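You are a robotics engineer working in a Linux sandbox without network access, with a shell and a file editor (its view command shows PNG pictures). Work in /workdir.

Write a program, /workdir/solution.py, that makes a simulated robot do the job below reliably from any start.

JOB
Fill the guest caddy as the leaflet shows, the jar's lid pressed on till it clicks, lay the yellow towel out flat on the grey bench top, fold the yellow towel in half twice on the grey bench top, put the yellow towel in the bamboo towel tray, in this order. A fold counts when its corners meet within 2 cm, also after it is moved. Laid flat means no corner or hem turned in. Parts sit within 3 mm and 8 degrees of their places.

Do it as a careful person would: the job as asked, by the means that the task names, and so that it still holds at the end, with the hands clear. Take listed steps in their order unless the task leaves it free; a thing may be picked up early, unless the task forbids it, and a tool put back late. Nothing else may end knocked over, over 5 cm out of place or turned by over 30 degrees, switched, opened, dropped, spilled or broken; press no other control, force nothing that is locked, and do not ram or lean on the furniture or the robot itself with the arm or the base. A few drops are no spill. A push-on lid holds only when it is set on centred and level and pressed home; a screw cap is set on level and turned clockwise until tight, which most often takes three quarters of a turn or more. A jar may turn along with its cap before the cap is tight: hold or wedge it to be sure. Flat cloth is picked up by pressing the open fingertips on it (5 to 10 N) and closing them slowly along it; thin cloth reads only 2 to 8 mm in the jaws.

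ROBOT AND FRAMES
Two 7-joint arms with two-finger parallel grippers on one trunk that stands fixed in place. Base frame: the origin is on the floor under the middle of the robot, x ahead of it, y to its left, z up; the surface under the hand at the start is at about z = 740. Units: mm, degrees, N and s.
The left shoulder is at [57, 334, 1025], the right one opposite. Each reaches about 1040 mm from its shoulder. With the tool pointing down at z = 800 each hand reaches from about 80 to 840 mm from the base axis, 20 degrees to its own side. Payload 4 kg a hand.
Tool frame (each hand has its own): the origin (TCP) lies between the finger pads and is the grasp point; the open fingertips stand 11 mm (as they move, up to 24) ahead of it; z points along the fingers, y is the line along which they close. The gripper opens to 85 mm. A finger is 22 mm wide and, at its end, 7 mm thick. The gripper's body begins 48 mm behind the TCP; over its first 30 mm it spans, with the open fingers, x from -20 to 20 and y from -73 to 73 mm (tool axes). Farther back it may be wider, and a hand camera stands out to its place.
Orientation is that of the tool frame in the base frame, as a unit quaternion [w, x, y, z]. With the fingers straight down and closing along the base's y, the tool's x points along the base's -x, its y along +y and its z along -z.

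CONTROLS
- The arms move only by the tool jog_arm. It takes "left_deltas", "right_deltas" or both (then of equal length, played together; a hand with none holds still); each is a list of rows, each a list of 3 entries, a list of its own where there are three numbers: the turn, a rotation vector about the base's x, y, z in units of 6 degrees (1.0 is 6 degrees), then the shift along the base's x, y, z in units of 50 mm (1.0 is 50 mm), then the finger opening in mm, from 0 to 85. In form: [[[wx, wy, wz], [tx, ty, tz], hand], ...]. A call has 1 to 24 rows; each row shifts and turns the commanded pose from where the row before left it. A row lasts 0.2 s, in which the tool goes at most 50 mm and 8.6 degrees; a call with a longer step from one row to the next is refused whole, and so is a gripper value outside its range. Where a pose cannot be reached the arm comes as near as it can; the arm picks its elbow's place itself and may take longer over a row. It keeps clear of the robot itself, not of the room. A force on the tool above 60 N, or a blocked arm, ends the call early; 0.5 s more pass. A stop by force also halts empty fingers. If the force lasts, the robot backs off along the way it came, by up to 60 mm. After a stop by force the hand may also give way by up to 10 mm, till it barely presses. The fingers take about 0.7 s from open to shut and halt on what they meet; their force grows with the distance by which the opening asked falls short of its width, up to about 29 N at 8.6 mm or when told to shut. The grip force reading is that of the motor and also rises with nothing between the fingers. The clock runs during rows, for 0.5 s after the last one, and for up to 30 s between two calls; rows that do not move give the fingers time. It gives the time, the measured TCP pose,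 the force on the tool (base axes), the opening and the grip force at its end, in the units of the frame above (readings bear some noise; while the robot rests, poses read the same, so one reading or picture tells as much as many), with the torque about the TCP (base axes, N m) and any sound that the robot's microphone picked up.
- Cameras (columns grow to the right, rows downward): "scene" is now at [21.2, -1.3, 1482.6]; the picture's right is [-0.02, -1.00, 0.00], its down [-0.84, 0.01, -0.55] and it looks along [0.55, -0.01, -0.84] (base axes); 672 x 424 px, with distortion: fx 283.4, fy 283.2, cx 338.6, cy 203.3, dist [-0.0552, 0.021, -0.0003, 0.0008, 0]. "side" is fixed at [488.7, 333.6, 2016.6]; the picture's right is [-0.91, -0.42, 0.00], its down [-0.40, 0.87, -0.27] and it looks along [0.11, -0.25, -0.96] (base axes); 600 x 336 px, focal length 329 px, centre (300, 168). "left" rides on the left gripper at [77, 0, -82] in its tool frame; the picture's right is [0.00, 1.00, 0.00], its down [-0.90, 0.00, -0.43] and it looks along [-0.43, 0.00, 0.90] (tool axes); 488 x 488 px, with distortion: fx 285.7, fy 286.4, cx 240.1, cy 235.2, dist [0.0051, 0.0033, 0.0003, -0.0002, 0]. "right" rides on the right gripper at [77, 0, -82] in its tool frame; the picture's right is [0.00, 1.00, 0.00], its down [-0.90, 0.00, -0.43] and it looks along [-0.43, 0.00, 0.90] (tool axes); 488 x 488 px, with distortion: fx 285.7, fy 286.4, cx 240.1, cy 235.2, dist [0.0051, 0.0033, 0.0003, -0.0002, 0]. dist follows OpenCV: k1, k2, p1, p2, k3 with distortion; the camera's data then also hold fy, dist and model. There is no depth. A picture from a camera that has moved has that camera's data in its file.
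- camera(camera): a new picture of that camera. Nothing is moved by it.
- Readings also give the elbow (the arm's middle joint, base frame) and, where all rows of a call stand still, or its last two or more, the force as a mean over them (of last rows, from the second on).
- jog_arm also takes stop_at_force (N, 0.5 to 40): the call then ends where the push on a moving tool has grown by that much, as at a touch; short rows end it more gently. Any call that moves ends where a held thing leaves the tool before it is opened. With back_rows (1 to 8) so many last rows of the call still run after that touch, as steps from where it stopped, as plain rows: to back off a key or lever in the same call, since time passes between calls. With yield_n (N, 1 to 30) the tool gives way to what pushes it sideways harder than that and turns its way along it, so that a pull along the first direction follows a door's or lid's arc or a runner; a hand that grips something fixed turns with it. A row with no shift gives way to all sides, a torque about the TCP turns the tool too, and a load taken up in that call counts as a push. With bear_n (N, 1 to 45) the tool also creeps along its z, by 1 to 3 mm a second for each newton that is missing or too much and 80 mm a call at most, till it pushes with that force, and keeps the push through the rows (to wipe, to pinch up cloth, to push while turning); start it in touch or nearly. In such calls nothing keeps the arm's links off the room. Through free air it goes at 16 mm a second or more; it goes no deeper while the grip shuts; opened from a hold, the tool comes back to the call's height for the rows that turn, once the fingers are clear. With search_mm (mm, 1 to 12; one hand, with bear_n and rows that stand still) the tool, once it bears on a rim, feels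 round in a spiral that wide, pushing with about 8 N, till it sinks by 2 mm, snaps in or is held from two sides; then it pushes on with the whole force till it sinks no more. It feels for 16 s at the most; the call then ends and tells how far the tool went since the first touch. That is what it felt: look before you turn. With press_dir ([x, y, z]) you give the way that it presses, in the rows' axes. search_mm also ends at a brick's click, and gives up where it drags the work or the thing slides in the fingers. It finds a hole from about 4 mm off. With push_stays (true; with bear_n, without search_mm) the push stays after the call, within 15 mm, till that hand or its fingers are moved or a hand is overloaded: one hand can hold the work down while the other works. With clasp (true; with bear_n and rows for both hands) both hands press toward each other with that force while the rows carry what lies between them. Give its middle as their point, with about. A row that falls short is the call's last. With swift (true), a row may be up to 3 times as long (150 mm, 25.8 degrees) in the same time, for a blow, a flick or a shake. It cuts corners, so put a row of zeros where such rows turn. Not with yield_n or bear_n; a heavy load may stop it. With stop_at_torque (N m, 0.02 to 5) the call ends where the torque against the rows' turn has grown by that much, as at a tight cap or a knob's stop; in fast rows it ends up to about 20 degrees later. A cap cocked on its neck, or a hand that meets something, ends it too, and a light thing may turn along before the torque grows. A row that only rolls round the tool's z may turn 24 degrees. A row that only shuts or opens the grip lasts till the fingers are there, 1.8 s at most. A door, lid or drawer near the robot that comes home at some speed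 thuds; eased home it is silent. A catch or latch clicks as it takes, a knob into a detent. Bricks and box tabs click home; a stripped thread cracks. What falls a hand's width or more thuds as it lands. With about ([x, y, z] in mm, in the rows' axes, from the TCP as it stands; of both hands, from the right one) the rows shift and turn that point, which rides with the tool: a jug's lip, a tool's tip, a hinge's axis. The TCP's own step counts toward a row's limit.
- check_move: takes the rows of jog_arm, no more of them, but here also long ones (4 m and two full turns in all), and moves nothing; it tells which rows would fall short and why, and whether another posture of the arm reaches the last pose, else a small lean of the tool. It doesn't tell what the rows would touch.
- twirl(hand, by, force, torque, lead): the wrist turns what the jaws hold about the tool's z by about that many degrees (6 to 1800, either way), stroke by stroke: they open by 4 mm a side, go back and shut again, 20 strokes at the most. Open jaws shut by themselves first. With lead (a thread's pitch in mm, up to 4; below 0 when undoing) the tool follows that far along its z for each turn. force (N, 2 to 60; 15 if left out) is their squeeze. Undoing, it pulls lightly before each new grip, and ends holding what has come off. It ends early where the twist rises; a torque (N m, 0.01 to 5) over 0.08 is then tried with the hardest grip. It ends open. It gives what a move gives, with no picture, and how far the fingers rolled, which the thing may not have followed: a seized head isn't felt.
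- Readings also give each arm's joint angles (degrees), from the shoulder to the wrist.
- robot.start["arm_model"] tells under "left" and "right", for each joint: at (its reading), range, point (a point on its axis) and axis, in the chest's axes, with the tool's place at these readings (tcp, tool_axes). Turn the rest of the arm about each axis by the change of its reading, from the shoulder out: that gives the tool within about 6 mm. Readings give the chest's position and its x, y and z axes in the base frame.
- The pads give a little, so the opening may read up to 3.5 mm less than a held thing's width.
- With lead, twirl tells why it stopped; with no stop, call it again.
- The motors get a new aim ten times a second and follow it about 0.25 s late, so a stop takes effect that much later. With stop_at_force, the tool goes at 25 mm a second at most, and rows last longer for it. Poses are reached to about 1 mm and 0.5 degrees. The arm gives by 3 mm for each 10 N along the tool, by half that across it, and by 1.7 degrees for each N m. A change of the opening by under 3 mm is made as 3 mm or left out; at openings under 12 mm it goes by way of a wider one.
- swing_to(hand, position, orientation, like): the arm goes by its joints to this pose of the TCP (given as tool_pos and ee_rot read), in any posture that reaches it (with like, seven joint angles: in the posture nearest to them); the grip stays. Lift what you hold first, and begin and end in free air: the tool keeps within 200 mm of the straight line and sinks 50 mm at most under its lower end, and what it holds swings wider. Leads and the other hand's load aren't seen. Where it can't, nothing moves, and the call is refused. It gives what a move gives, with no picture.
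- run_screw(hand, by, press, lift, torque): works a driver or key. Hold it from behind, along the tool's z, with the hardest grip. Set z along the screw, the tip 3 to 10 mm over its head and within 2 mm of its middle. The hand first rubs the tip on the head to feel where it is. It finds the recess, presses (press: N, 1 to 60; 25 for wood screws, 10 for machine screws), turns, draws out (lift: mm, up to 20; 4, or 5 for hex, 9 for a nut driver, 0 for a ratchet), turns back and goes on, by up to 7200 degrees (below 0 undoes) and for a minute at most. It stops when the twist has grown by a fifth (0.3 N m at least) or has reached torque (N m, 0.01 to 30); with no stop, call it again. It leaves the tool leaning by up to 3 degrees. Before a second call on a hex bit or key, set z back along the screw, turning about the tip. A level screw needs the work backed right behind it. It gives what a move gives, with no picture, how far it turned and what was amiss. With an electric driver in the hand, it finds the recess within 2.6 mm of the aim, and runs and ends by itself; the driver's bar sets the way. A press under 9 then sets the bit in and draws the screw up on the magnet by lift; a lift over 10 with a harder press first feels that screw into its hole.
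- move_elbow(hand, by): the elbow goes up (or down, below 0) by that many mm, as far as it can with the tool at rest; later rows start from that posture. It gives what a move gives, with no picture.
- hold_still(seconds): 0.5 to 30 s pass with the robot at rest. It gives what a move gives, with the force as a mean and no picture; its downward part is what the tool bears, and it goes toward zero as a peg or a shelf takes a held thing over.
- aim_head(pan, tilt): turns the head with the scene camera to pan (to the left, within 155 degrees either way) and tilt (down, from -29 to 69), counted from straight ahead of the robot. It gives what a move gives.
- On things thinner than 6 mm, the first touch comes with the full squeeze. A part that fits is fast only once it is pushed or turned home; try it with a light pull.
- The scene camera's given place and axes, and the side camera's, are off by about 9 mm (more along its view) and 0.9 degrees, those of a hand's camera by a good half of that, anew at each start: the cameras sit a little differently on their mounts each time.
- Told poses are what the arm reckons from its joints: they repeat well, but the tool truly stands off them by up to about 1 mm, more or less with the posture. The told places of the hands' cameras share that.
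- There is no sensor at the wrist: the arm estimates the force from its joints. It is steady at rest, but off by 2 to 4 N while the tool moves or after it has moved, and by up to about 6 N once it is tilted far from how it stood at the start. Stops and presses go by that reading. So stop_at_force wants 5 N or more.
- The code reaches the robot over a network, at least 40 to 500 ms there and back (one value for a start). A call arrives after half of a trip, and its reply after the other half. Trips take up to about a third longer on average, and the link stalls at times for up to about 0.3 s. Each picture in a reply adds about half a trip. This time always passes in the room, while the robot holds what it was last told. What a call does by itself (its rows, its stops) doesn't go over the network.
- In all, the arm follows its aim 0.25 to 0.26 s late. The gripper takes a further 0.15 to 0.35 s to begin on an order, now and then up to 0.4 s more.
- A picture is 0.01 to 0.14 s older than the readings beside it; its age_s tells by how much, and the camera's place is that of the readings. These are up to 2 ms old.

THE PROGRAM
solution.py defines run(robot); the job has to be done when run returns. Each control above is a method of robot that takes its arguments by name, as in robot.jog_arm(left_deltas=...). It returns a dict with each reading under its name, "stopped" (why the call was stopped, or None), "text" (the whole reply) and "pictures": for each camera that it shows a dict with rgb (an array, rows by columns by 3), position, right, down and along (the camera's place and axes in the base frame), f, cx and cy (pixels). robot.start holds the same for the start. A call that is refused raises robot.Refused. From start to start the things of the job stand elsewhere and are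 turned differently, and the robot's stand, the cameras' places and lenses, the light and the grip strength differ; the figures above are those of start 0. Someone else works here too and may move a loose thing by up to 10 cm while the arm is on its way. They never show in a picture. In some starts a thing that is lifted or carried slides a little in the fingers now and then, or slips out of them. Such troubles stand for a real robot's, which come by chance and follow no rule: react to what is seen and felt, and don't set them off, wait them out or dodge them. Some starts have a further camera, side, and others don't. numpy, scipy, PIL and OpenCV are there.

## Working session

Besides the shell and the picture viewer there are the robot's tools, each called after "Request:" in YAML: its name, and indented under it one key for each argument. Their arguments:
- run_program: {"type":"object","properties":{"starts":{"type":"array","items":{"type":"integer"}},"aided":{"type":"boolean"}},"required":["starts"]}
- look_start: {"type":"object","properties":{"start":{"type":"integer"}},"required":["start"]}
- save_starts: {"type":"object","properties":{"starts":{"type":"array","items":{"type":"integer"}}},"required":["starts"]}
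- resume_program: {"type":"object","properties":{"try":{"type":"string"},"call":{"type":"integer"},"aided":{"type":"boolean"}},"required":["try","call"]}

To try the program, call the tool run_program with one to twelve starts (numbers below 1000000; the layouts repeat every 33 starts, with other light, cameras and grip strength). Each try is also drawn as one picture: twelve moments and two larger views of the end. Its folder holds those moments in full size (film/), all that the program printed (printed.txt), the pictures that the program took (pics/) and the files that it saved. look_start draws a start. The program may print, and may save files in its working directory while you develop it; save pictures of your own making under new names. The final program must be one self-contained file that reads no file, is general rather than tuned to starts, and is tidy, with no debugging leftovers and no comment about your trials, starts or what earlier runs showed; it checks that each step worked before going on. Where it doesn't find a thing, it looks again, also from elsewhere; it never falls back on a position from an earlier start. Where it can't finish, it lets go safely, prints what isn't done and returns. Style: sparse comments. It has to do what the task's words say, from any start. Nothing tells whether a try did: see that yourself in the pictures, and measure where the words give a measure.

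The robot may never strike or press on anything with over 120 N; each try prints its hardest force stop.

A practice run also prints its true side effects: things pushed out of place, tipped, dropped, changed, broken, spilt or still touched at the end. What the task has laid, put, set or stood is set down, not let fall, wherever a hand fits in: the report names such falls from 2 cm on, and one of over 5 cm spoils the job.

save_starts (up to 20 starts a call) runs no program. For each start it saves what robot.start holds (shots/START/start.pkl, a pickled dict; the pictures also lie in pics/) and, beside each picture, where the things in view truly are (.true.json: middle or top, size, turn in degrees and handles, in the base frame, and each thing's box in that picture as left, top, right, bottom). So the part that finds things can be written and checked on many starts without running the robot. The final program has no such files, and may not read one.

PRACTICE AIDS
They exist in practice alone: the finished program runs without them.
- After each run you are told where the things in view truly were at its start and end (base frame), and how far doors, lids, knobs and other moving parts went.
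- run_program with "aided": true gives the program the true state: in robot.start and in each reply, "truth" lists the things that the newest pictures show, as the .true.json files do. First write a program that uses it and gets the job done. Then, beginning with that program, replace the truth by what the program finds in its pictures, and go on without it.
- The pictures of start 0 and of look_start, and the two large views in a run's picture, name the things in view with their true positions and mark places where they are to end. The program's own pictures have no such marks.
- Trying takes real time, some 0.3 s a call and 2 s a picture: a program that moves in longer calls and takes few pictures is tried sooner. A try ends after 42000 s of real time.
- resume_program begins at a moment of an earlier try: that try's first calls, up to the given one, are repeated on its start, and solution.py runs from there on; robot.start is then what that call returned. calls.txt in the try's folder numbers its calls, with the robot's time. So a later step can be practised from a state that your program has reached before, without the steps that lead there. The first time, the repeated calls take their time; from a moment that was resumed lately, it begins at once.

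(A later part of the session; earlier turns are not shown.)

```bash
cd /workdir/dev; cat p20_vision.py p25_bench.py p30_parts.py
```

```text
# ---------------------------------------------------------------- pictures

def block(x, y, z):
    return np.array(list(itertools.product(x, y, z)), float)


def gripper_blocks(opening, knuckle_width=20):
    """Corners of convex parts that enclose the gripper, in the tool frame."""
    half, tip = opening / 2, tip_ahead(opening)
    parts = [block((-21, 21), (-45, 45), (-80, -46)), block((-38, 38), (-45, 45), (-150, -80))]
    for s in (-1, 1):
        knuckle = block((-knuckle_width, knuckle_width), (s * half, s * (half + 27)), (tip - 52, tip - 40))
        parts.append(np.vstack([block((-11, 11), (s * half, s * (half + 8)), (tip,)),
                                block((-11, 11), (s * half, s * (half + 14)), (tip - 40,))]))
        parts.append(np.vstack([knuckle, block((-20, 20), (s * 10, s * (62 + half / 4)), (-80,))]))
    return parts


class View:
    """A picture and the geometry of its camera."""

    def __init__(self, picture, hand=None):
        self.rgb = picture["rgb"].astype(np.float32)
        self.told = Pose(vec(picture["position"]),
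                         orthonormal(np.array([picture["right"], picture["down"], picture["along"]]).T))
        self.focal = vec(picture["f"], picture.get("fy", picture["f"]))
        self.centre = vec(picture["cx"], picture["cy"])
        self.dist = vec(picture.get("dist", np.zeros(5)))
        self.hand = hand
        self.free = np.ones(self.rgb.shape[:2], np.uint8)
        if hand:
            self.tool = hand.pose
            for part in gripper_blocks(hand.opening):
                self.hide(self.tool.apply(part), 14)

    def camera(self, mount=None):
        if self.hand is None:
            return self.told
        mount = self.hand.mount if mount is None else mount
        return self.told @ Pose(mount[:3], turn(mount[3:], 1))

    def project(self, points, mount=None):
        eye = self.camera(mount)
        local = (np.asarray(points, float) - eye.p) @ eye.R
        x, y = np.moveaxis(np.clip(local[..., :2] / np.maximum(local[..., 2:], 5), -2.5, 2.5), -1, 0)
        k1, k2, p1, p2, _ = self.dist
        r = x * x + y * y
        gain = 1 + k1 * r + k2 * r * r
        bent = [x * gain + 2 * p1 * x * y + p2 * (r + 2 * x * x), y * gain + p1 * (r + 2 * y * y) + 2 * p2 * x * y]
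        return np.stack(bent, -1) * self.focal + self.centre

    def locate(self, pixels, z):
        """Where the rays through the pixels meet a level plane."""
        eye = self.camera()
        flat = cv2.undistortPoints((np.reshape(pixels, (-1, 1, 2)) - self.centre) / self.focal, np.eye(3), self.dist)
        rays = np.c_[flat[:, 0], np.ones(len(flat))] @ eye.R.T
        return eye.p + rays * ((z - eye.p[2]) / np.minimum(rays[:, 2:], -1e-3))

    def hide(self, points, margin=2):
        hull = cv2.convexHull(self.project(points).round().astype(np.int32))
        cv2.fillPoly(self.free, [hull], 0)
        cv2.polylines(self.free, [hull], True, 0, margin)

    def read(self, image, pixels, how=cv2.INTER_LINEAR):
        pixels = np.asarray(pixels, np.float32)
        if not pixels.size:
            return np.zeros(pixels.shape[:-1] + image.shape[2:])
        return cv2.remap(image, pixels.reshape(len(pixels), -1, 2), None, how).reshape(pixels.shape[:-1] + image.shape[2:])

    def shows(self, pixels):
        inside = ((pixels > 3) & (pixels < np.array(self.free.shape[::-1]) - 4)).all(-1)
        return inside & (self.read(self.free, pixels, cv2.INTER_NEAREST) > 0)

    def grey(self, bench):
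        """The colour in which this picture shows the bench top."""
        grid = Grid(bench.front + 30, bench.front + 580, bench.right + 30, bench.left - 30, 10)
        pixels = self.project(grid.points(bench.z))
        colours = self.read(self.rgb, pixels)[self.shows(pixels)]
        dull = colours[(np.ptp(colours, axis=1) < 0.25 * colours.max(1)) & (colours.max(1) > 50)]
        return np.median(dull if len(dull) > 20 else self.rgb.reshape(-1, 3), axis=0) + 1

    def chroma(self):
        """Hue and saturation as a point in the plane, with the bench's grey at its origin."""
        hue, saturation, _ = cv2.split(cv2.cvtColor(cv2.blur(self.rgb, (3, 3)) / self.hand.grey, cv2.COLOR_RGB2HSV))
        return np.dstack(cv2.polarToCart(saturation, hue, angleInDegrees=True))

    def edge_distances(self):
        """For each of 8 directions, how many pixels away the nearest edge runs that way."""
        smooth = cv2.GaussianBlur(self.rgb, (0, 0), 0.8)
        dx, dy = cv2.Sobel(smooth, -1, 1, 0), cv2.Sobel(smooth, -1, 0, 1)
        channel = (dx ** 2 + dy ** 2).argmax(2)[..., None]
        dx, dy = (np.take_along_axis(d, channel, 2)[..., 0] for d in (dx, dy))
        edges = cv2.Canny(dx.astype(np.int16), dy.astype(np.int16), 12, 24, L2gradient=True) > 0
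        direction = np.degrees(np.arctan2(dy, dx)) + 90
        return np.array([cv2.distanceTransform((~edges | (np.abs(wrap(direction - 22.5 * i, 180)) > 24)).astype(np.uint8),
                                               cv2.DIST_L2, 3) for i in range(8)])

    def edge_match(self, pixels, tangents, slack):
        """How well edges run through the pixels, give or take slack times the tangents' length."""
        direction = np.round(np.arctan2(tangents[..., 1], tangents[..., 0]) * 8 / np.pi).astype(int) % 8
        column, row = np.moveaxis(np.clip(pixels + 0.5, 0, np.array(self.free.shape[::-1]) - 1).astype(int), -1, 0)
        tolerance = 1 + 0.7 * slack * np.median(np.linalg.norm(tangents[0], axis=-1))
        return 1 / (1 + (self.edge_distances[direction, row, column] / tolerance) ** 2)

    def trace(self, pose, contour, mount=None):
        """A contour's pixels and normals, and which of them are in sight."""
        pixels = self.project(pose.apply(contour[:, :3]), mount)
        normals = (self.project(pose.apply(contour[:, :3] + contour[:, 3:]), mount) - pixels) @ [[0, -1], [1, 0]]
        return pixels, normals / (np.linalg.norm(normals, axis=1, keepdims=True) + 1e-9), self.shows(pixels[None])[0]

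    def nearest_edges(self, pixels, normals, reach):
        """The strongest edge within reach along each normal, and whether there is one."""
        steps = np.arange(-reach - 0.75, reach + 0.76, 0.25)
        probes = pixels[:, None] + steps[:, None] * normals[:, None]
        profile = sum(self.read(self.rgb, probes + side * normals[:, None, ::-1] * [1, -1], cv2.INTER_CUBIC) for side in (-1, 0, 1))
        slope = np.linalg.norm(profile[:, 4:] - profile[:, :-4], axis=2) / 3
        before, here, after = slope[:, :-2], slope[:, 1:-1], slope[:, 2:]
        peaks = here * ((here >= before) & (here >= after)) / (1 + (steps[3:-3] / reach) ** 2)
        at = np.arange(len(pixels)), peaks.argmax(1)
        between = 0.125 * (before[at] - after[at]) / np.minimum(before[at] - 2 * here[at] + after[at], -1e-6)
        return pixels + normals * (steps[3:-3][at[1]] + between)[:, None], peaks[at] > 3

    def plan(self, grid, z):
        """The picture laid out on a level plane, and where it is valid."""
        pixels = self.project(grid.points(z))
        return self.read(self.rgb, pixels), self.shows(pixels)


class Grid:
    """Cells of a plan view; rows run along x and columns along y."""

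    def __init__(self, x0, x1, y0, y1, cell):
        self.origin, self.cell = vec(x0, y0), cell
        self.shape = int((x1 - x0) / cell) + 1, int((y1 - y0) / cell) + 1

    def place(self, cells):
        return self.origin + np.asarray(cells, float) * self.cell

    def points(self, z):
        return np.dstack([self.place(np.dstack(np.indices(self.shape))), np.full(self.shape, z)])


def find_bench(views, near=None, z=740.0):
    """The bench, from the shadow lines at the foot of its side walls and the drop at its front edge."""
    grid = Grid(30, 900, -900, 900, 3)
    depth, width = 160, round((BENCH_WIDTH + 2 * WALL_GAP) / 3)
    sides = fronts = 0
    for view in views:
        slack = 6 if view.hand else 45
        rgb, valid = view.plan(grid, z)
        light = cv2.GaussianBlur(np.log(rgb.mean(2) + 10), (0, 0), 1.2)
        valid = cv2.erode(valid.astype(np.uint8), np.ones((15, 15)))
        lines = np.cumsum(valid * np.clip(np.minimum(np.roll(light, 7, 1), np.roll(light, -7, 1)) - light, 0, 0.2), 0)
        drops = np.cumsum(valid * np.clip(np.roll(light, -2, 0) - np.roll(light, 2, 0), -0.4, 0.4), 1)
        lines = gaussian_filter1d(maximum_filter1d(lines[depth:] - lines[:-depth], slack // 3 + 1, 1), slack / 6 + 1, 1)
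        sides += lines[:, width:] + lines[:, :-width]
        fronts += gaussian_filter1d((drops[:, width:] - drops[:, :-width])[:-depth], slack / 12 + 0.5, 0)
    places = grid.place(np.dstack(np.indices(sides.shape))) + [FRONT_LIP, BENCH_WIDTH + WALL_GAP]
    barred = 0 if near is None else 1e6 * (np.abs(places - [near.front, near.left]).max(2) > 45)
    column = (3 * sides + fronts - barred).max(0).argmax()
    return Bench(*places[(fronts - barred)[:, column].argmax(), column], z)


# ---------------------------------------------------------------- seeing rigid things

def ring(radius, z, x=0.0, y=0.0, count=48):
    angles = (np.arange(count) + 0.5) * 2 * np.pi / count
    return np.c_[x + radius * np.cos(angles), y + radius * np.sin(angles), np.full(count, z)]


def frame(half_x, half_y, corner, z, y=0.0):
    loop = ring(corner, z, count=24)
    return loop + np.sign(loop) * [half_x - corner, half_y - corner, 0] + [0, y, 0]


def lathe(*profile):
    return np.vstack([ring(radius, z) for radius, z in profile])


def cushion(half_x, half_y, height, edge):
    return np.vstack([frame(half_x - inset, half_y - inset, edge - inset + 0.01, z)
                      for a in np.radians([0, 22, 45, 68, 90]) for inset in [edge * (1 - np.cos(a))]
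                      for z in (edge * (1 - np.sin(a)), height - edge * (1 - np.sin(a)))])


def walk(loop, spacing):
    """Evenly spread points on a closed line, each with its tangent."""
    legs = np.roll(loop, -1, 0) - loop
    lengths = np.linalg.norm(legs, axis=1) + 1e-9
    ends = np.cumsum(lengths)
    marks = np.arange(spacing / 2, ends[-1], spacing)
    leg = np.searchsorted(ends, marks)
    tangents = legs[leg] / lengths[leg, None]
    return np.c_[loop[leg] + tangents * (marks - ends[leg] + lengths[leg])[:, None], tangents]


class Shape:
    """Convex solids (lower ones first), edges on top, and points that show the colour. The origin is under its foot."""

    def __init__(self, name, hue, saturation, solids, loops, paint, period=0, outlined=True):
        self.name, self.solids, self.paint, self.period, self.outlined = name, solids, paint, period, outlined
        self.hue, self.saturation = hue, saturation
        self.points = np.vstack(solids)
        self.size = self.points.max(0)
        self.reach = np.linalg.norm(self.points[:, :2], axis=1).max()
        self.spacing = max(2.5, self.reach / 22)
        self.edges = np.vstack([np.zeros((0, 6)), *[walk(loop, self.spacing) for loop in loops]])

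    def middle(self, pose):
        return pose.apply(self.size * Z / 2)

    def contour(self, pose, view):
        """The points and tangents, in the thing's own frame, at which a picture should show edges."""
        found = [self.edges if (view.camera().p - pose.apply(self.size * Z)) @ pose.R[:, 2] > 0 else self.edges[:0]]
        covers = []
        for solid in self.solids[::-1] if self.outlined else ():
            pixels = view.project(pose.apply(solid)).astype(np.float32)
            hull = cv2.convexHull(pixels, returnPoints=False)[:, 0]
            rim = walk(solid[hull], self.spacing)
            for cover in covers:
                rim = rim[[cv2.pointPolygonTest(cover, tuple(p), True) < -2 for p in view.project(pose.apply(rim[:, :3]))]]
            covers.append(pixels[hull])
            found.append(rim)
        return np.vstack(found)

    def likeness(self, view):
        along, across = np.moveaxis(view.chroma @ turn(Z, self.hue)[:2, :2], -1, 0)
        return np.exp(-((along - self.saturation) / (0.04 + 0.35 * self.saturation)) ** 2
                      - (across / (0.035 + 0.14 * self.saturation)) ** 2).astype(np.float32)

    def distance(self, pose, points):
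        """How far points lie from the boxes or cylinders that enclose the solids."""
        local, nearest = pose.inverse().apply(points), np.inf
        for solid in self.solids:
            low, high = solid.min(0), solid.max(0)
            out = np.maximum(low - local, local - high)
            if not self.period:
                out = np.c_[np.linalg.norm(local[:, :2], axis=1) - high[0], out[:, 2]]
            nearest = np.minimum(nearest, np.linalg.norm(np.maximum(out, 0), axis=1) + np.minimum(out.max(1), 0))
        return nearest


def bottle(colour, hue, saturation):
    return Shape(f"{colour} bottle", hue, saturation, [lathe((14.1, 1), (14.1, 58.5), (9.6, 67)), lathe((9.6, 67), (9.6, 79.7))],
                 [ring(9.6, 79.7)], np.vstack([ring(12.5, 61, count=8), ring(11, 54, count=4)]))


def cup(name, hue, saturation, radius, wall, height):
    return Shape(name, hue, saturation, [lathe((radius, 1), (radius, height))], [ring(radius, height), ring(radius - wall, height)],
                 np.vstack([ring(radius - wall / 2, height, count=10), ring(radius - wall, height - 8, count=6)]))


BOTTLES = [bottle("green", 122, 0.45), bottle("yellow", 46, 0.8), bottle("blue", 210, 0.65), bottle("pink", 349, 0.36)]
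JAR = cup("jar", 155, 0.12, 24.1, 3.6, 46.3)
TUMBLER = cup("tumbler", 31, 0.1, 25, 3.3, 78.5)
LID = Shape("lid", 32, 0.4, [lathe((23.9, 6.8), (23.9, 15.3), (22.5, 17))], [], np.vstack([ring(19, 17, count=10), ring(8, 17, count=4)]))
DISH = Shape("soap dish", 155, 0.12, [np.vstack([frame(45.8, 29.8, 7, 2), frame(46, 30, 7, 16.6)])], [frame(42, 26, 2, 17)],
             np.vstack([walk(frame(43, 27, 4, 17), 18)[:, :3]]), 180)
SOAP = Shape("soap", 275, 0.3, [cushion(35.3, 20.4, 24, 6)], [], block((-29, -10, 10, 29), (-14, 0, 14), (23,)), 180)
PARTS = [*BOTTLES, JAR, TUMBLER, LID, DISH, SOAP]

CADDY = Shape("caddy", 26.5, 0.6, [block((-85, 85), (-100, 100), (0, 14)), block((-85, 85), (-28, 100), (14, 26))],
              [frame(85, 64, 0.1, 26, 36), np.array([[-85, -28, 14], [-85, -100, 14], [85, -100, 14], [85, -28, 14.0]]),
               frame(47, 31, 0.1, 14, -60), ring(24.6, 26, -40, 8), ring(25.6, 26, 40, 8),
               *[ring(radius, 26, x, y) for x in (-60, -20, 20, 60) for radius, y in ((14.6, 70), (4.5, 92.5))]],
              np.vstack([block((-75, -25, 25, 75), (-90, -65, -40), (14,)), block((-77, 0, 77), (-15, 15, 45), (26,)),
                         block((-78, -40, 0, 40, 78), (90,), (26,))]), 360, outlined=False)
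FULL_CADDY = Shape("filled caddy", 0, 0, [block((-85, 85), (-100, 100), (0, 38)), block((-75, 75), (-18, 86), (38, 88))], [], None, 360)
BAMBOO = Shape("towel tray", 36, 0.47, [np.vstack([frame(130 - inset, 105 - inset, 13 - inset, z) for inset, z in ((1, 1), (0, 4), (0, 24.5), (1, 27), (3.5, 28))])],
               [frame(123.3, 98.3, 6, 26)], block((-118, -60, 0, 60, 118), (-92, -30, 30, 92), (20,)), 180)

UPRIGHT = np.array([5, 5, 0, 0, 0, 5.0])


class Sighting(namedtuple("Sighting", "pose support colour seen")):
    """A pose, with the shares of its edges that were found, of its colour, and of it that was in sight."""

    @property
    def merit(self):
        return self.support * min(1, self.colour / 0.25) * min(1, self.seen / 0.4)

    @property
    def good(self):
        return self.merit > 0.52


def best_of(sightings):
    return max(sightings, key=lambda sighting: sighting.merit)


def solve(residuals, guess, weight):
    """Robust least squares for unknowns that each have a spread of 1 about 0."""
    for _ in range(4):
        error = residuals(guess)
        J = np.column_stack([(residuals(guess + 1e-3 * e) - error) / 1e-3 for e in np.eye(len(guess))])
        trust = weight / (1 + (error / max(0.5, 1.5 * np.median(np.abs(error)))) ** 2)
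        guess = guess - np.linalg.solve(J.T * trust @ J + np.eye(len(guess)), J.T @ (trust * error) + guess)
    return guess


def fit(shape, pose, views, spread=UPRIGHT, reaches=(3, 2, 1.5), axes=np.eye(3), mount_spread=()):
    """Draws a pose onto the edges in the pictures; with mount_spread the camera's seat on the hand is fitted too."""
    spread = vec(spread, mount_spread)
    first_mount = views[0].hand.mount

    def state(unknowns):
        change = unknowns * spread
        mount = first_mount + change[6:] if len(mount_spread) else None
        middle = shape.middle(pose)
        R = turn(axes @ change[3:6], 1)
        return Pose(middle + axes @ change[:3] + R @ (pose.p - middle), R @ pose.R), mount

    def residuals(unknowns):
        now, mount = state(unknowns)
        return np.concatenate([((view.project(now.apply(points), mount) - pixels) * normals).sum(1)
                               for view, points, pixels, normals in matches])

    unknowns = np.zeros(len(spread))
    for reach in reaches:
        now, mount = state(unknowns)
        matches, shown, total = [], 0, 0
        for view in views:
            contour = shape.contour(now, view)
            pixels, normals, visible = view.trace(now, contour, mount)
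            pixels, found = view.nearest_edges(pixels, normals, reach)
            matches.append((view, *(column[found & visible] for column in (contour[:, :3], pixels, normals))))
            shown, total = shown + visible.sum(), total + len(visible)
        if sum(len(match[1]) for match in matches) < 12:
            return Sighting(pose, 0, 0, 0)
        unknowns = solve(residuals, unknowns, 1.0)
    now, mount = state(unknowns)
    if mount is not None:
        views[0].hand.mount = mount
    colours = np.concatenate([view.read(shape.likeness(view), pixels)[view.shows(pixels)] for view in views
                              for pixels in [view.project(now.apply(shape.paint))[None]]])
    return Sighting(now, (np.abs(residuals(unknowns)) < 0.9).sum() / shown, colours.sum() / max(len(colours), 2), shown / total)


def search(shape, views, rest, centre=None, radius=np.inf, taken=()):
    """The best sighting of a thing that lies like the pose rest, but for its place and yaw, and not where others are."""
    bench = views[0].hand.rig.bench
    period = shape.period if abs(rest.R[2, 2]) > 0.9 else 360
    likeness = [shape.likeness(view) for view in views]
    arm = np.linalg.norm(rest.apply(shape.points)[:, :2], axis=1).max()

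    def place(candidates, points):
        x, y, yaw = candidates.T[:, :, None].astype(np.float32)
        cos, sin = np.cos(yaw), np.sin(yaw)
        return np.stack([x + cos * points[:, 0] - sin * points[:, 1], y + sin * points[:, 0] + cos * points[:, 1],
                         np.broadcast_to(points[:, 2], (len(x), len(points)))], -1)

    def pose_of(candidate):
        return standing(*candidate[:2], 0, np.degrees(candidate[2])) @ rest

    def score(candidates, contours, step):
        paint = place(candidates, rest.apply(shape.paint))
        sums = np.zeros((4, len(candidates)))
        for view, like, contour in zip(views, likeness, contours):
            pixels = view.project(paint)
            shown = view.shows(pixels)
            sums[:2] += (view.read(like, pixels) * shown).sum(1), shown.sum(1) + 1
            if len(contour):
                ends = rest.apply(np.vstack([contour[:, :3], contour[:, :3] + contour[:, 3:]]))
                pixels, ahead = np.split(view.project(place(candidates, ends)), 2, axis=1)
                shown = view.shows(pixels)
                sums[2:] += (view.edge_match(pixels, ahead - pixels, step) * shown).sum(1), shown.sum(1) + 0.15 * len(contour)
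        return np.sqrt(sums[0] / sums[1]) * (0.2 + sums[2] / np.maximum(sums[3], 1))

    coarse = max(4.0, arm / 9)
    grid = Grid(bench.front, bench.front + 575, bench.right, bench.left, coarse)
    cells = grid.points(rest.apply(shape.paint)[:, 2].mean())
    tinted = sum(view.read(cv2.blur(like, (9, 9)), pixels) * view.shows(pixels)
                 for view, like in zip(views, likeness) for pixels in [view.project(cells)]) > 0.3
    if centre is not None:
        tinted &= np.linalg.norm(cells[..., :2] - centre[:2], axis=2) < radius + arm
    tinted = cv2.dilate(tinted.astype(np.uint8), np.ones((7, 7) if arm < 60 else (1, 1))) > 0
    if centre is not None:
        tinted &= np.linalg.norm(cells[..., :2] - centre[:2], axis=2) < radius + coarse
    for other, pose in taken:
        tinted &= other.distance(pose, grid.points(other.middle(pose)[2]).reshape(-1, 3)).reshape(grid.shape) > 10
    yaws = np.arange(0, np.radians(period) + 1e-6, 1.3 * coarse / arm)
    candidates = np.array([(*cell[:2], yaw) for cell in cells[tinted] for yaw in yaws]).reshape(-1, 3)
    if not len(candidates):
        return Sighting(rest, 0, 0, 0)
    sparse = shape.edges[::len(shape.edges) // 50 + 1] if rest.R[2, 2] > 0.9 else shape.edges[:0]
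    scores = np.concatenate([score(candidates[i:i + 5000], [sparse] * len(views), coarse) for i in range(0, len(candidates), 5000)])
    moves = block((-1, 0, 1), (-1, 0, 1), (-1 / arm, 0, 1 / arm) if period else (0,))
    results = []
    for _ in range(6):
        best, step = candidates[scores.argmax()], coarse
        scores[(np.linalg.norm(candidates[:, :2] - best[:2], axis=1) < 2.1 * coarse)
               & (np.abs(wrap(candidates[:, 2] - best[2], np.radians(period or 360))) * arm < 2.8 * coarse)] = -1
        contours = [shape.contour(pose_of(best), view) for view in views]
        while step > 0.6:
            near = score(best + step * moves, contours, step)
            best, step = best + step * moves[near.argmax()], step * 0.7
        results.append((near.max(), best))
    # Before the camera's seat is known, a thing may seem a little higher or lower than it is.
    spread = [5, 5, 0 if views[0].hand.mount.any() else 6, 0, 0, 5 * (period > 0)]
    results.sort(key=lambda result: -result[0])
    fits = [(rank, fit(shape, pose_of(best), views, spread, (5, 3, 2, 1.5))) for rank, best in results[:3]]
    return max(fits, key=lambda entry: entry[0] * entry[1].merit)[1]


def calibrate(hand, caddy, manners):
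    """Fits the camera's seat on a hand to pictures of the caddy from several sides; gives the caddy's pose."""
    views = [hand.look_at(caddy.p, yaw, pitch, 275) for yaw, pitch in manners]
    first = search(CADDY, views[1:2], standing(0, 0, caddy.p[2])).pose.at_height(caddy.p[2])
    sighting = fit(CADDY, first, views, [8, 8, 0, 0, 0, 3], (9, 7, 5, 4, 3, 2, 1.5), mount_spread=[3.5, 3.5, 7, 0.6, 0.6, 0.6])
    report("calibration", CADDY, sighting, hand.mount)
    if sighting.support < 0.72:
        hand.mount = np.zeros(6)
        raise Trouble("the caddy does not keep its place from picture to picture")
    return sighting.pose
```

```bash
cd /workdir/dev; cat p35_caddy.py x8.py dev_common.py
```

```text
# ---------------------------------------------------------------- filling the caddy

TRAY_FLOOR, CLEAR_HEIGHT = 6.0, 100.0
PITCHES = {0: 0, 12: 0.5, -12: 0.8, 22: 1.5, -22: 2, 32: 3, -32: 3.5, 45: 5, -45: 5.5}

# Where each part belongs in the caddy's frame, and how deep it goes in there.
SEATS = {**{part: (standing(x, 70, 8), 18) for part, x in zip(BOTTLES, (-60, -20, 20, 60))},
         JAR: (standing(-40, 8, 8), 18), TUMBLER: (standing(40, 8, 8), 18), LID: (standing(-40, 8, 47.2), 6.8),
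         DISH: (standing(0, -60, 8), 6), SOAP: (standing(0, -60, 12), 13)}

# The middle of the pads' contact, the line they close along, and how far they may reach below that middle.
Grip = namedtuple("Grip", "point closing width opening room cost")
GRIPS = {**dict.fromkeys(BOTTLES, [Grip((0, 0, 48), 0, 28, 40, 11, 0), Grip((0, 0, 73), 0, 19, 31, 6, 2)]),
         JAR: [Grip((0, 0, 35), 0, 48, 60, 12, 0)], TUMBLER: [Grip((0, 0, 62), 0, 50, 62, 15, 0)],
         LID: [Grip((0, 0, 12.5), 0, 48, 60, 4, 0)],
         DISH: [Grip((0, 28, 12.8), 90, 4, 14, 4.2, 0), Grip((44, 0, 12.8), 0, 4, 14, 4.2, 1.5)],
         SOAP: [Grip((0, 0, 17), 90, 40, 50, 5, 0), Grip((0, 0, 17), 0, 70, 82, 5, 2)]}
Transfer = namedtuple("Transfer", "grip tool goal spin_from spin_to then")


@functools.cache
def gripper_balls(opening):
    """Points (x, y, z, radius) that cover the gripper and its camera."""
    palm, _, *fingers = gripper_blocks(opening, 14)
    points = np.vstack([a + t * (b - a) for part in (palm, *fingers)
                        for a, b in itertools.combinations(part, 2) for t in (0, 0.25, 0.5, 0.75, 1)])
    points = np.unique(points.round(1), axis=0)
    return np.vstack([np.c_[points, np.zeros(len(points))], TOOL_BALLS[TOOL_BALLS[:, 2] < -90]])


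def upright(pose):
    return pose.R[2, 2] > 0.8


def lying(part, z):
    """The pose of a round part on its side, with its middle over the origin."""
    return Pose(vec(-part.size[2] / 2, 0, z + part.size[0]), turn(Y, 90))


def spun(pose, degrees):
    return pose @ standing(0, 0, 0, degrees)


class CaddyWork:
    def __init__(self, rig):
        self.rig, self.hand = rig, rig.left
        self.caddy, self.loose, self.placed, self.last_seen = None, {}, {}, {}

    @property
    def bench(self):
        return self.rig.bench

    def things(self):
        return {**self.loose, **{part: self.caddy @ pose for part, pose in self.placed.items()}}

    def seat(self, part):
        seat, under = SEATS[part][0], {LID: JAR, SOAP: DISH}.get(part)
        if under in self.placed:
            seat = Pose(vec(self.placed[under].p[:2], seat.p[2]), seat.R)
        return self.caddy @ seat

    def seated(self, part, pose):
        seat = self.seat(part)
        return (norm((pose.p - seat.p)[:2]) < 2.4 and abs(pose.p[2] - seat.p[2]) < 3 and pose.R[2, 2] > 0.997
                and (not part.period or abs(wrap(pose.yaw - seat.yaw, part.period)) < 5))

    # ---- looking

    def masked(self, view, shape, held=()):
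        """The view without the things that may stand in front of a shape."""
        view, eye, things = copy.copy(view), view.camera().p, self.things()
        view.free = view.free.copy()
        for other, pose in [*things.items(), *held]:
            if shape is CADDY or (other is not shape and shape in things and (other, shape) not in ((JAR, LID), (DISH, SOAP))
                                  and norm((pose.p - eye)[:2]) < norm((things[shape].p - eye)[:2])):
                view.hide(pose.apply(other.points), 5)
        return view

    def twins(self, part):
        return [(other, pose) for other, pose in self.things().items() if other is not part and other.hue == part.hue]

    def find_caddy(self):
        for x, y, yaw in ((370, 160, 25), (330, 0, 0), (330, 300, 70)):
            view = self.hand.look_at(self.bench.at(x, y), yaw, 0, 430)
            if self.placed and self.check_caddy(view):
                return
            sighting = search(CADDY, [view], standing(0, 0, self.bench.z))
            report("find", CADDY, sighting)
            if sighting.good:
                self.caddy = sighting.pose.at_height(self.bench.z)
                return
        raise Trouble("the caddy was not found")

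    def calibrate(self):
        """Sets the seats of both hand cameras by the empty caddy."""
        left, right = self.rig.hands
        right.park()
        self.find_caddy()
        self.caddy = calibrate(left, self.caddy, ((-25, 20), (25, -5), (70, 22), (115, 0)))
        left.park()
        calibrate(right, self.caddy, ((20, 20), (65, 32), (100, 12)))
        right.park()

    def survey(self):
        views = [self.hand.look_at(self.bench.at(440, 430, 30), yaw, pitch, 300) for yaw, pitch in ((90, 8), (40, 18))]
        self.rig.resurvey(views)
        for part in sorted(PARTS, key=lambda part: -part.reach):
            sighting = search(part, views, standing(0, 0, self.bench.z + TRAY_FLOOR), taken=self.twins(part))
            report("survey", part, sighting)
            if sighting.merit > 0.6:
                self.loose[part] = sighting.pose

    def sight(self, part, views, centre=None, radius=np.inf):
        """Finds a part that may stand, lie or lean anywhere."""
        def at(height, *region):
            rests = [standing(0, 0, self.bench.z + height), lying(part, self.bench.z + height)][:1 + (part.size[2] > 40)]
            return [search(part, views, rest, *region, self.twins(part)) for rest in rests]

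        sightings = at(0, centre, radius) + at(TRAY_FLOOR, centre, radius)
        if centre is None or norm((centre - self.caddy.p)[:2]) < CADDY.reach + radius:
            for height in {14, 26, SEATS[part][0].p[2]}:
                sightings += at(height, *((self.caddy.p, CADDY.reach) if centre is None else (centre, radius)))
        sightings.sort(key=lambda sighting: -sighting.merit)
        free = best_of(fit(part, sighting.pose, views, [4, 4, 6, 8, 8, 8], (9, 7, 5, 4, 3, 2, 1.5)) for sighting in sightings[:3])
        report("level", part, sightings[0], sightings[0].pose.R[:, 2])
        report("free", part, free, free.pose.R[:, 2])
        return free if free.merit > sightings[0].merit + 0.07 else sightings[0]

    def find_part(self, part):
        """Looks for a part round where it last was, then all over the bench."""
        def look_round(target, manners, distance):
            target = np.clip(vec(target[:2], self.bench.z + 20), self.bench.at(60, -380), self.bench.at(520, 470, 20))
            return [self.hand.look_at(target, yaw, pitch, distance) for yaw, pitch in manners]

        targets = [self.bench.at(*place) for place in ((430, 420), (370, 180), (150, 380), (150, 80), (400, -120))]
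        for target in [self.last_seen[part]] * (part in self.last_seen) + targets:
            sighting = self.sight(part, look_round(target, ((80, 8), (20, 8)), 340))
            if sighting.merit > 0.42:
                centre = part.middle(sighting.pose)
                sighting = self.sight(part, look_round(centre, ((-10, 20), (50, 0), (105, 20)), 250), centre, 25)
                if sighting.merit > 0.58:
                    self.loose[part] = sighting.pose
                    return
        raise Trouble(f"the {part.name} was not found")

    def check_caddy(self, view, held=()):
        """Takes up the caddy's place from a picture; false if it is not to be seen there."""
        hidden = self.masked(view, CADDY, held)
        sighting = fit(CADDY, self.caddy, [hidden], [1, 1, 0, 0, 0, 0.7])
        moved = fit(CADDY, self.caddy, [hidden], [8, 8, 0, 0, 0, 4], (14, 10, 7, 5, 3, 2, 1.5))
        report("caddy", CADDY, sighting, sighting.pose.p - self.caddy.p, round(moved.support, 2), moved.pose.p - self.caddy.p)
        if moved.support > sighting.support + 0.05:
            sighting = moved
        if sighting.support < 0.6:
            before, self.caddy = self.caddy, search(CADDY, [view], standing(0, 0, self.bench.z), self.caddy.p, 150).pose
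            sighting = fit(CADDY, self.caddy, [self.masked(view, CADDY, held)])
            self.caddy = before
            report("caddy again", CADDY, sighting)
        if sighting.support < 0.6 or sighting.seen < 0.12:
            return False
        if sighting.seen > 0.36 or sighting.pose.steps_to(self.caddy, 2.5, 1.5) > 1:
            self.caddy = sighting.pose
        return True

    def confirm(self, part):
        """Looks whether a part sits in its place."""
        yaw = np.clip(wrap(self.hand.pose.yaw + 135) + 45, -20, 110)
        for yaw in (yaw, yaw + 70 * np.sign(45.5 - yaw)):
            view = self.hand.look_at(self.caddy.p + 25 * Z, yaw, 8, 250)
            self.placed[part] = self.caddy.inverse() @ self.seat(part)
            if self.check_caddy(view):
                sighting = fit(part, self.seat(part), [self.masked(view, part)], [2, 2, 0, 0, 0, 2 * bool(part.period)], (5, 4, 3, 2, 1.5))
                report("placed", part, sighting, self.caddy.inverse().apply(sighting.pose.p) - SEATS[part][0].p)
                if sighting.good and self.seated(part, sighting.pose):
                    self.placed[part] = self.placed[part].blend(self.caddy.inverse() @ sighting.pose, 0.5)
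                    return
        del self.placed[part]
        raise Trouble(f"the {part.name} is not in its place")

    # ---- planning

    def clearance(self, tool, opening, part, floor):
        balls = gripper_balls(opening)
        points, radii = tool.apply(balls[:, :3]), balls[:, 3]
        gaps = [self.bench.room(points) - 5, points[:, 2] - floor, CADDY.distance(self.caddy, points)]
        gaps += [other.distance(pose, points) for other, pose in self.things().items()
                 if other is not part and norm((pose.p - tool.p)[:2]) < 180]
        gaps = np.min(gaps, axis=0) - radii
        return gaps.min(), gaps[points[:, 2] > points[:, 2].min() + 14].min()

    def lifted(self, tool, pose):
        return tool.shifted(Z * (self.bench.z + CLEAR_HEIGHT + 25 * (not upright(pose)) - pose.p[2]))

    def free_spot(self, part):
        others = [(CADDY, self.caddy), *[thing for thing in self.things().items() if thing[0] is not part]]
        spots = np.array([self.bench.at(x, y) for x in (170, 120) for y in (330, 270, 390)])
        room = np.min([shape.distance(pose, spots) for shape, pose in others], axis=0)
        return standing(*spots[np.minimum(room, 150).argmax()])

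    def choose(self, part):
        """A part that lies is stood up first, or before that laid where it can be."""
        if upright(self.loose[part]):
            transfer = self.plan(part, self.seat(part), PITCHES)
        else:
            spot = self.free_spot(part)
            transfer = (self.plan(part, spot, {45: 0, -45: 0, 58: 1, -58: 1})
                        or self.plan(part, standing(*spot.p[:2], 0, 250) @ lying(part, spot.p[2]), {90: 0, -90: 0, 70: 1, -70: 1, 110: 1, -110: 1}))
        if transfer is None:
            raise Trouble(f"there is no way to take the {part.name}")
        return transfer

    def plan(self, part, goal, pitches):
        """The grip and the turns about the part's axis that best suit both ends of its way."""
        hand, source = self.hand, self.loose[part]
        floor = min(source.p[2], source.apply(part.points)[:, 2].min()) + 1

        def options(pose, tool, grip, floor):
            for spin in range(0, 360, part.period or 15):
                down = spun(pose, spin) @ tool
                wrists = [at.apply([0, 0, -hand.chain.lengths[2]]) for at in (down, self.lifted(down, pose))]
                span = max(norm(wrist - hand.chain.shoulder) for wrist in wrists)
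                room = self.bench.room(wrists[0]) - 46
                if span < 722 and room > 15 and down.R[2, 2] < -0.5:
                    tips, rest = self.clearance(down, grip.opening, part, floor)
                    if tips > (-3 if part is SOAP else 0.5) and rest > 2:
                        yield max(0, span - 685) / 10 + max(0, 12 - rest) / 2.5 + max(0, 60 - room) / 15, spin, down

        ranked = []
        for grip, side, pitch in itertools.product(GRIPS[part], (90, -90) if part is DISH else (90,), pitches):
            R = facing(grip.closing + side, pitch)
            sine, cosine = sorted(np.abs(R[2, ::2]))
            beyond = (grip.room - 11 * sine) / cosine
            tool = Pose(grip.point + (beyond - tip_ahead(grip.width)) * R[:, 2], R)
            ends = list(options(goal, tool, grip, self.bench.z))
            for a, b in itertools.product(options(source, tool, grip, floor) if ends else (), ends):
                turning = norm(rotvec(b[2].R @ a[2].R.T))
                aside = norm((b[2].apply([60, 0, 0]) - self.caddy.p)[:2]) * upright(source)
                cost = grip.cost + pitches[pitch] * max(1, 8 / grip.room) + a[0] + b[0] + turning / 120 + aside / 100
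                if turning < 165:
                    ranked.append((cost + norm(rotvec(a[2].R @ hand.pose.R.T)) / 200, grip, tool, a, b))
        best, chosen = np.inf, None
        for tried, (cost, grip, tool, a, b) in enumerate(sorted(ranked, key=lambda entry: entry[0])[:150]):
            if cost >= best or (chosen and tried > 25):
                break
            then = [a[2], self.lifted(a[2], source), self.lifted(b[2], goal), b[2]]
            strain = hand.route(then[1], then)[0]
            if strain < 10 and cost + strain < best:
                best, chosen = cost + strain, Transfer(grip, tool, goal, a[1], b[1], then)
                note = (round(cost, 1), round(strain, 1), grip.point, 'pitch', round(np.degrees(np.arccos(-tool.R[2, 2]))), 'yaw', round(wrap(a[2].yaw + 180)), round(wrap(b[2].yaw + 180)), tried)
        report("plan", part.name, chosen and note)
        return chosen

    # ---- handling

    def holding(self, grip):
        return max(1.5, grip.width - 5) < self.hand.opening < grip.width + 3

    def rise(self):
        pose = self.hand.pose
        self.hand.move(pose.at_height(max(pose.p[2], self.bench.z + CLEAR_HEIGHT + 35)), may_stop=True, roughly=True)

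    def let_go(self, grip):
        self.hand.set_grip(grip.opening)
        self.rise()

    def take(self, part):
        """Grips a part; gives the chosen transfer and the part's pose in the tool frame."""
        hand = self.hand
        for _ in range(3):
            before = self.loose[part]
            middle = self.last_seen[part] = part.middle(before)
            transfer = self.choose(part)
            hand.travel(transfer.then[1], transfer.then, grip=85)
            sighting = search(part, [self.masked(hand.look(), part)], before.shifted(-middle * [1, 1, 0]), middle, 8)
            report("hover", part, sighting, sighting.pose.p - before.p)
            if not sighting.good:
                raise Trouble(f"the {part.name} is not where it was")
            spin = heading(sighting.pose.R.T @ before.R[:, 0])
            self.loose[part] = pose = spun(sighting.pose, spin - wrap(spin, part.period or 1e-6))
            if pose.steps_to(before, 6, 5) < 1:
                break
        else:
            raise Trouble(f"the {part.name} does not keep its place")
        down = spun(pose, transfer.spin_from) @ transfer.tool
        top = pose.apply(part.points)[:, 2].max() - pose.apply(transfer.grip.point)[2]
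        hand.move(down.shifted(Z * max(25, top + 22)), grip=transfer.grip.opening)
        hand.move(down, step=5, stop_at_force=10)
        if self.rig.stopped:
            raise Trouble(f"something is in the way at the {part.name}")
        hand.home_in(down, 0.6, 2)
        hand.set_grip(0)
        report("grip", part.name, hand.opening, (hand.pose.p - down.p))
        if not self.holding(transfer.grip):
            self.let_go(transfer.grip)
            raise Trouble(f"the {part.name} was missed")
        # The pads centre the part between them and leave it where it was along them.
        held, ideal = hand.pose.inverse() @ spun(pose, transfer.spin_from), transfer.tool.inverse()
        return transfer, Pose(vec(held.p[0], ideal.p[1], held.p[2]), ideal.R)

    def gauge(self, part, held, view):
        """How a part really sits in the fingers."""
        tool = self.hand.pose
        steady = fit(part, tool @ held, [view], [0.6, 0.6, 0.5, 0.15, 0.4, 0.4], axes=tool.R)
        slid = fit(part, tool @ held, [view], [3, 0.7, 5, 0.2, 5, 0.7], (12, 9, 6, 4, 3, 2, 1.5), tool.R)
        for name, s in (("gauge", steady), ("gauge wide", slid)):
            report(name, part, s, (tool.inverse() @ s.pose).p - held.p, rotvec((tool.inverse() @ s.pose).R @ held.R.T))
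        return tool.inverse() @ (slid if slid.support > steady.support + 0.12 else steady).pose

    def insert(self, part, transfer, held):
        """Carries the held part over its place, looks, and lowers it in."""
        hand, depth = self.hand, SEATS[part][1]
        for _ in range(4):
            seat = spun(self.seat(part), transfer.spin_to)
            hand.move(self.lifted(seat @ held.inverse(), seat), step=30)
            view = hand.look()
            if not self.holding(transfer.grip):
                raise Trouble(f"the {part.name} slipped out")
            held = self.gauge(part, held, view)
            if not self.check_caddy(view, [(part, hand.pose @ held)]):
                raise Trouble("the caddy is not where it was")
            if norm(self.seat(part).p - seat.p) > 6:
                continue
            home = spun(self.seat(part), transfer.spin_to) @ held.inverse()
            above = home.shifted(Z * (depth + 4))
            hand.move(above, step=20)
            hand.home_in(above, 0.35)
            hand.move(home.shifted(-2 * Z), step=2.5, stop_at_force=6)
            report("insert", part.name, hand.pose.p - home.p, hand.force, bool(self.rig.stopped))
            if 3.5 < hand.pose.p[2] - home.p[2] < depth + 4 and part is not SOAP:
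                hand.stay(2, bear_n=8, search_mm=4, **PRESS)
                report("search", part.name, hand.pose.p - home.p, hand.force)
            if hand.pose.p[2] - home.p[2] < max(3.5, depth / 2.5):
                return
            hand.move(self.lifted(hand.pose, seat))
        raise Trouble(f"the {part.name} does not go in")

    def set_down(self, tool, pose):
        self.hand.move(self.lifted(tool, pose), step=25)
        self.hand.move(tool.shifted(18 * Z), step=20)
        self.hand.move(tool.shifted(-6 * Z), step=3, stop_at_force=6)

    def put(self, part):
        """Brings a standing part to its place, or a lying one a step on."""
        hand = self.hand
        transfer, held = self.take(part)
        source, down = self.loose.pop(part), hand.pose
        try:
            hand.move(self.lifted(down, source), step=25)
            if upright(source):
                self.insert(part, transfer, held)
            else:
                self.set_down(spun(transfer.goal, transfer.spin_to) @ held.inverse(), transfer.goal)
                self.loose[part] = transfer.goal
        except Trouble:
            self.rig.wait(1)
            if self.holding(transfer.grip):
                self.rise()
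                self.set_down(down, source)
            raise
        finally:
            self.last_seen[part] = hand.pose.apply([0, 0, 20])
            self.let_go(transfer.grip)

    def press_lid(self):
        """Pushes on the middle of the lid with shut fingers till it clicks."""
        hand, top = self.hand, self.things()[LID].apply(LID.size * Z)
        options = sorted((hand.eased(Pose(top + 24 * Z, facing(yaw))) for yaw in range(-90, 181, 15)),
                         key=lambda pose: norm(rotvec(pose.R @ hand.pose.R.T)))
        down = next((pose for pose in options if hand.route(pose.shifted(70 * Z), [pose])[0] < 6), None)
        if down is None:
            raise Trouble("there is no way to press the lid")
        hand.travel(down.shifted(70 * Z), [down], grip=0)
        hand.move(down.shifted(8 * Z), step=20)
        hand.home_in(down.shifted(8 * Z), 0.7, 2)
        hand.move(down.shifted(-4 * Z), step=3, stop_at_force=6)
        report("touch", hand.pose.p - down.p, hand.force)
        for force in (20, 33, 45):
            if not self.clicked():
                hand.stay(6, bear_n=force, push_stays=True, **PRESS)
                report("press", force, hand.pose.p - down.p, hand.force, self.rig.sounds)
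        if not self.clicked():
            hand.shift(-2.5 * Z, may_stop=True)
            report("press more", hand.pose.p - down.p, hand.force, self.rig.sounds)
        self.rise()
        if not self.clicked():
            del self.placed[LID]
            raise Trouble("the lid did not click")

    def clicked(self):
        return any("snap" in sound or "click" in sound for sound in self.rig.sounds)

    def fit_part(self, part):
        if part not in self.loose:
            self.find_part(part)
        for _ in range(3):
            if part in self.loose and (part is LID and not self.clicked() or not self.seated(part, self.loose[part])):
                self.put(part)
        self.loose.pop(part, None)
        self.confirm(part)
        if part is LID and not self.clicked():
            self.press_lid()
            self.confirm(part)

    def fill(self):
        def mend():
            self.loose.pop(part, None)
            self.placed.pop(part, None)
            self.rise()
            self.find_caddy()

        persist(self.calibrate, 3)
        self.survey()
        for part in PARTS:
            self.rig.sounds.clear()
            persist(lambda: self.fit_part(part), 5, mend)
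DROPS={99:('green bottle',.5),102:('pink bottle',.3),106:('jar',.6),111:('tumbler',.45),115:('tumbler',.9),116:('lid',.5),123:('soap dish',.5),127:('soap',.8),129:('blue bottle',.95)}
def inject(w):
    if START not in DROPS: return
    name,frac=DROPS[START]; ins=w.insert; done=[]
    def insert(part,transfer,held):
        if part.name==name and not done:
            done.append(1); h=w.hand; seat=spun(w.seat(part),transfer.spin_to); goal=w.lifted(seat@held.inverse(),seat); a=h.pose
            n=int(a.steps_to(goal,30,7))+2
            w.rig.play({h:[(a.blend(goal,(i+1)/n),0 if i+3<frac*n else transfer.grip.width+12) for i in range(min(n,int(frac*n)+2))]}); h.set_grip(0); print('INJECTED drop')
            raise Trouble('dropped')
        ins(part,transfer,held)
    w.insert=insert
def caddy_score():
    c=TRUTH[NAMES['caddy']]; cp=standing(*c['centre'][:2],740,c['yaw']); out=[]
    for part in PARTS:
        t=TRUTH[NAMES[part.name]]; d=cp.inverse().apply(t['centre'])-part.middle(SEATS[part][0])
        dy=wrap(t['yaw']-c['yaw'],180) if part.period else 0
        if norm(d[:2])>2.2 or abs(d[2])>1.6 or t['tilt']>3 or abs(dy)>4: out.append((part.name,d.round(1),t['tilt'],dy))
    print('SCORE caddy t',RIG[0].state['time_s'],out or 'all in')
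RIG=[]
def do_caddy(robot):
    rig=Rig(robot); RIG.append(rig); b=TRUTH['grey bench top']['top']; print('true bench',b[0]-390,b[1]+570,vars(rig.bench)); rig.leave_walls()
    w=CaddyWork(rig); inject(w)
    try: w.fill()
    except Trouble as e: print('GAVE UP',e)
    rig.picture('left'); caddy_score(); return w
@guarded
def run(robot): do_caddy(robot)
CAP=560

np.set_printoptions(precision=1, suppress=True, linewidth=200, legacy='1.25')
import os, pickle, builtins, traceback
_LOG = open('log.txt', 'w', buffering=1) if 'runs' in os.getcwd() else None
def print(*a, **k): builtins.print(*a, **k, file=_LOG)
START = int(os.environ.get('N') or (os.getcwd().split('start')[-1].split('_')[0] if 'start' in os.getcwd() else 0))
def resumed(robot):
    if 'arm_model' not in robot.start:
        first = pickle.load(open(f'/workdir/shots/{START % 33}/start.pkl', 'rb'))
        robot.start = {**first, **robot.start, 'resumed': True}
    import glob, json
    for f in glob.glob(f'/workdir/shots/{START % 33}/pics/*.true.json'):
        for t in json.load(open(f))['things']: TRUTH[t['name']] = t
def guarded(f):
    def run(robot):
        resumed(robot)
        try: f(robot)
        except Exception:
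            print(traceback.format_exc()); builtins.print(traceback.format_exc()[-200:])
    return run
_call = Rig.call
TRUTH = {}
import time as _time
_T0 = _time.time(); print('wall clock', _T0)
def _predict(h, rows):
    p, q, big = h.pose, h.joints, 0
    for w, t, g in rows:
        p = Pose(p.p + 50 * np.array(t), turn(w, 6) @ p.R)
        n = h.chain.settle(q, p, 6)[0]; big = max(big, np.abs(n - q).max()); q = n
    return q, big
def _logged(self, control, **a):
    pred = {h: _predict(h, a[h.name + '_deltas']) for h in self.hands if h.name + '_deltas' in a}
    r = _call(self, control, **a)
    for h, (q, big) in pred.items():
        if not r['stopped'] and np.abs(q - h.joints).max() > 6: print('   ELBOW?', h.name, 'predicted', q.round(), 'step', round(big, 1))
    self.n = getattr(self, 'n', 0) + 1
    for t in r.get('truth', []): TRUTH[t['name']] = t
    if control == 'camera':
        t = TRUTH.get('yellow towel')
        print(f'#{self.n} camera', a['camera'], (str(t['own_corners']).replace('.0',''), t['lies_open'], t['top_z']) if t and SHOW_TOWEL else '')
    else:
        hs = [h for h in self.hands if h.name + '_deltas' in a or a.get('hand') == h.name] or self.hands
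        o = {k: v for k, v in a.items() if k not in ('left_deltas', 'right_deltas', 'position', 'orientation', 'like', 'hand')}
        extra = {k: v for k, v in r.items() if not k.startswith(('left_', 'right_', 'chest', 'head', 'truth', 'pictures', 'text', 'time_s', 'stopped')) and 'joints allow' not in k}
        print(f'#{self.n} {control[:5]} t={r["time_s"]} w={_time.time()-_T0:.0f}', o or '', *[f'{h.name[0]} {h.pose.p} j{np.round(h.joints).astype(int)} F{h.force} o{h.opening}' for h in hs], (r['stopped'] or '')[:110], extra or '')
    if r.get('time_s', 0) > CAP: raise RuntimeError('time cap')
    return r
CAP = 1e9
Rig.call = _logged
SHOW_TOWEL = False
def truth_bench(robot):
    for t in robot.start.get('truth', []): TRUTH[t['name']] = t
    b = TRUTH['grey bench top']['top']
    return Bench(b[0] - 390, b[1] + 570, 740.0)
def note(view, o):
    if o is None: return print('   no outline')
    print('   outline area %.0f' % o.area, 'blind %.2f' % o.blind.mean(), *['%s a%d s%d/%d' % (c.p.round(), c.angle, norm(c.sides[0]), norm(c.sides[1])) for c in o.corners])

NAMES={'green bottle':'green shampoo bottle','yellow bottle':'yellow conditioner bottle','blue bottle':'blue shower gel bottle','pink bottle':'pink body milk bottle','jar':'cotton pad jar','tumbler':'white tumbler','soap dish':'guest soap dish','soap':'lavender soap bar','lid':'wooden jar lid','caddy':'walnut guest caddy','towel tray':'bamboo towel tray'}
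def report(what, *a):
    a=list(a)
    if a and isinstance(a[0],Shape):
        sh,s=a[:2]; t=TRUTH.get(NAMES[sh.name],{}); c=s.pose.apply(sh.size*Z/2)
        a[:2]=[sh.name,c,'yaw %.1f'%s.pose.yaw if sh.period else '','q %.2f %.2f %.2f'%tuple(s[1:]),'err',c-vec(t.get('centre',t.get('top',[0,0,0]))),'tilt',t.get('tilt'),'|']
    print('  >',what,*a)
```

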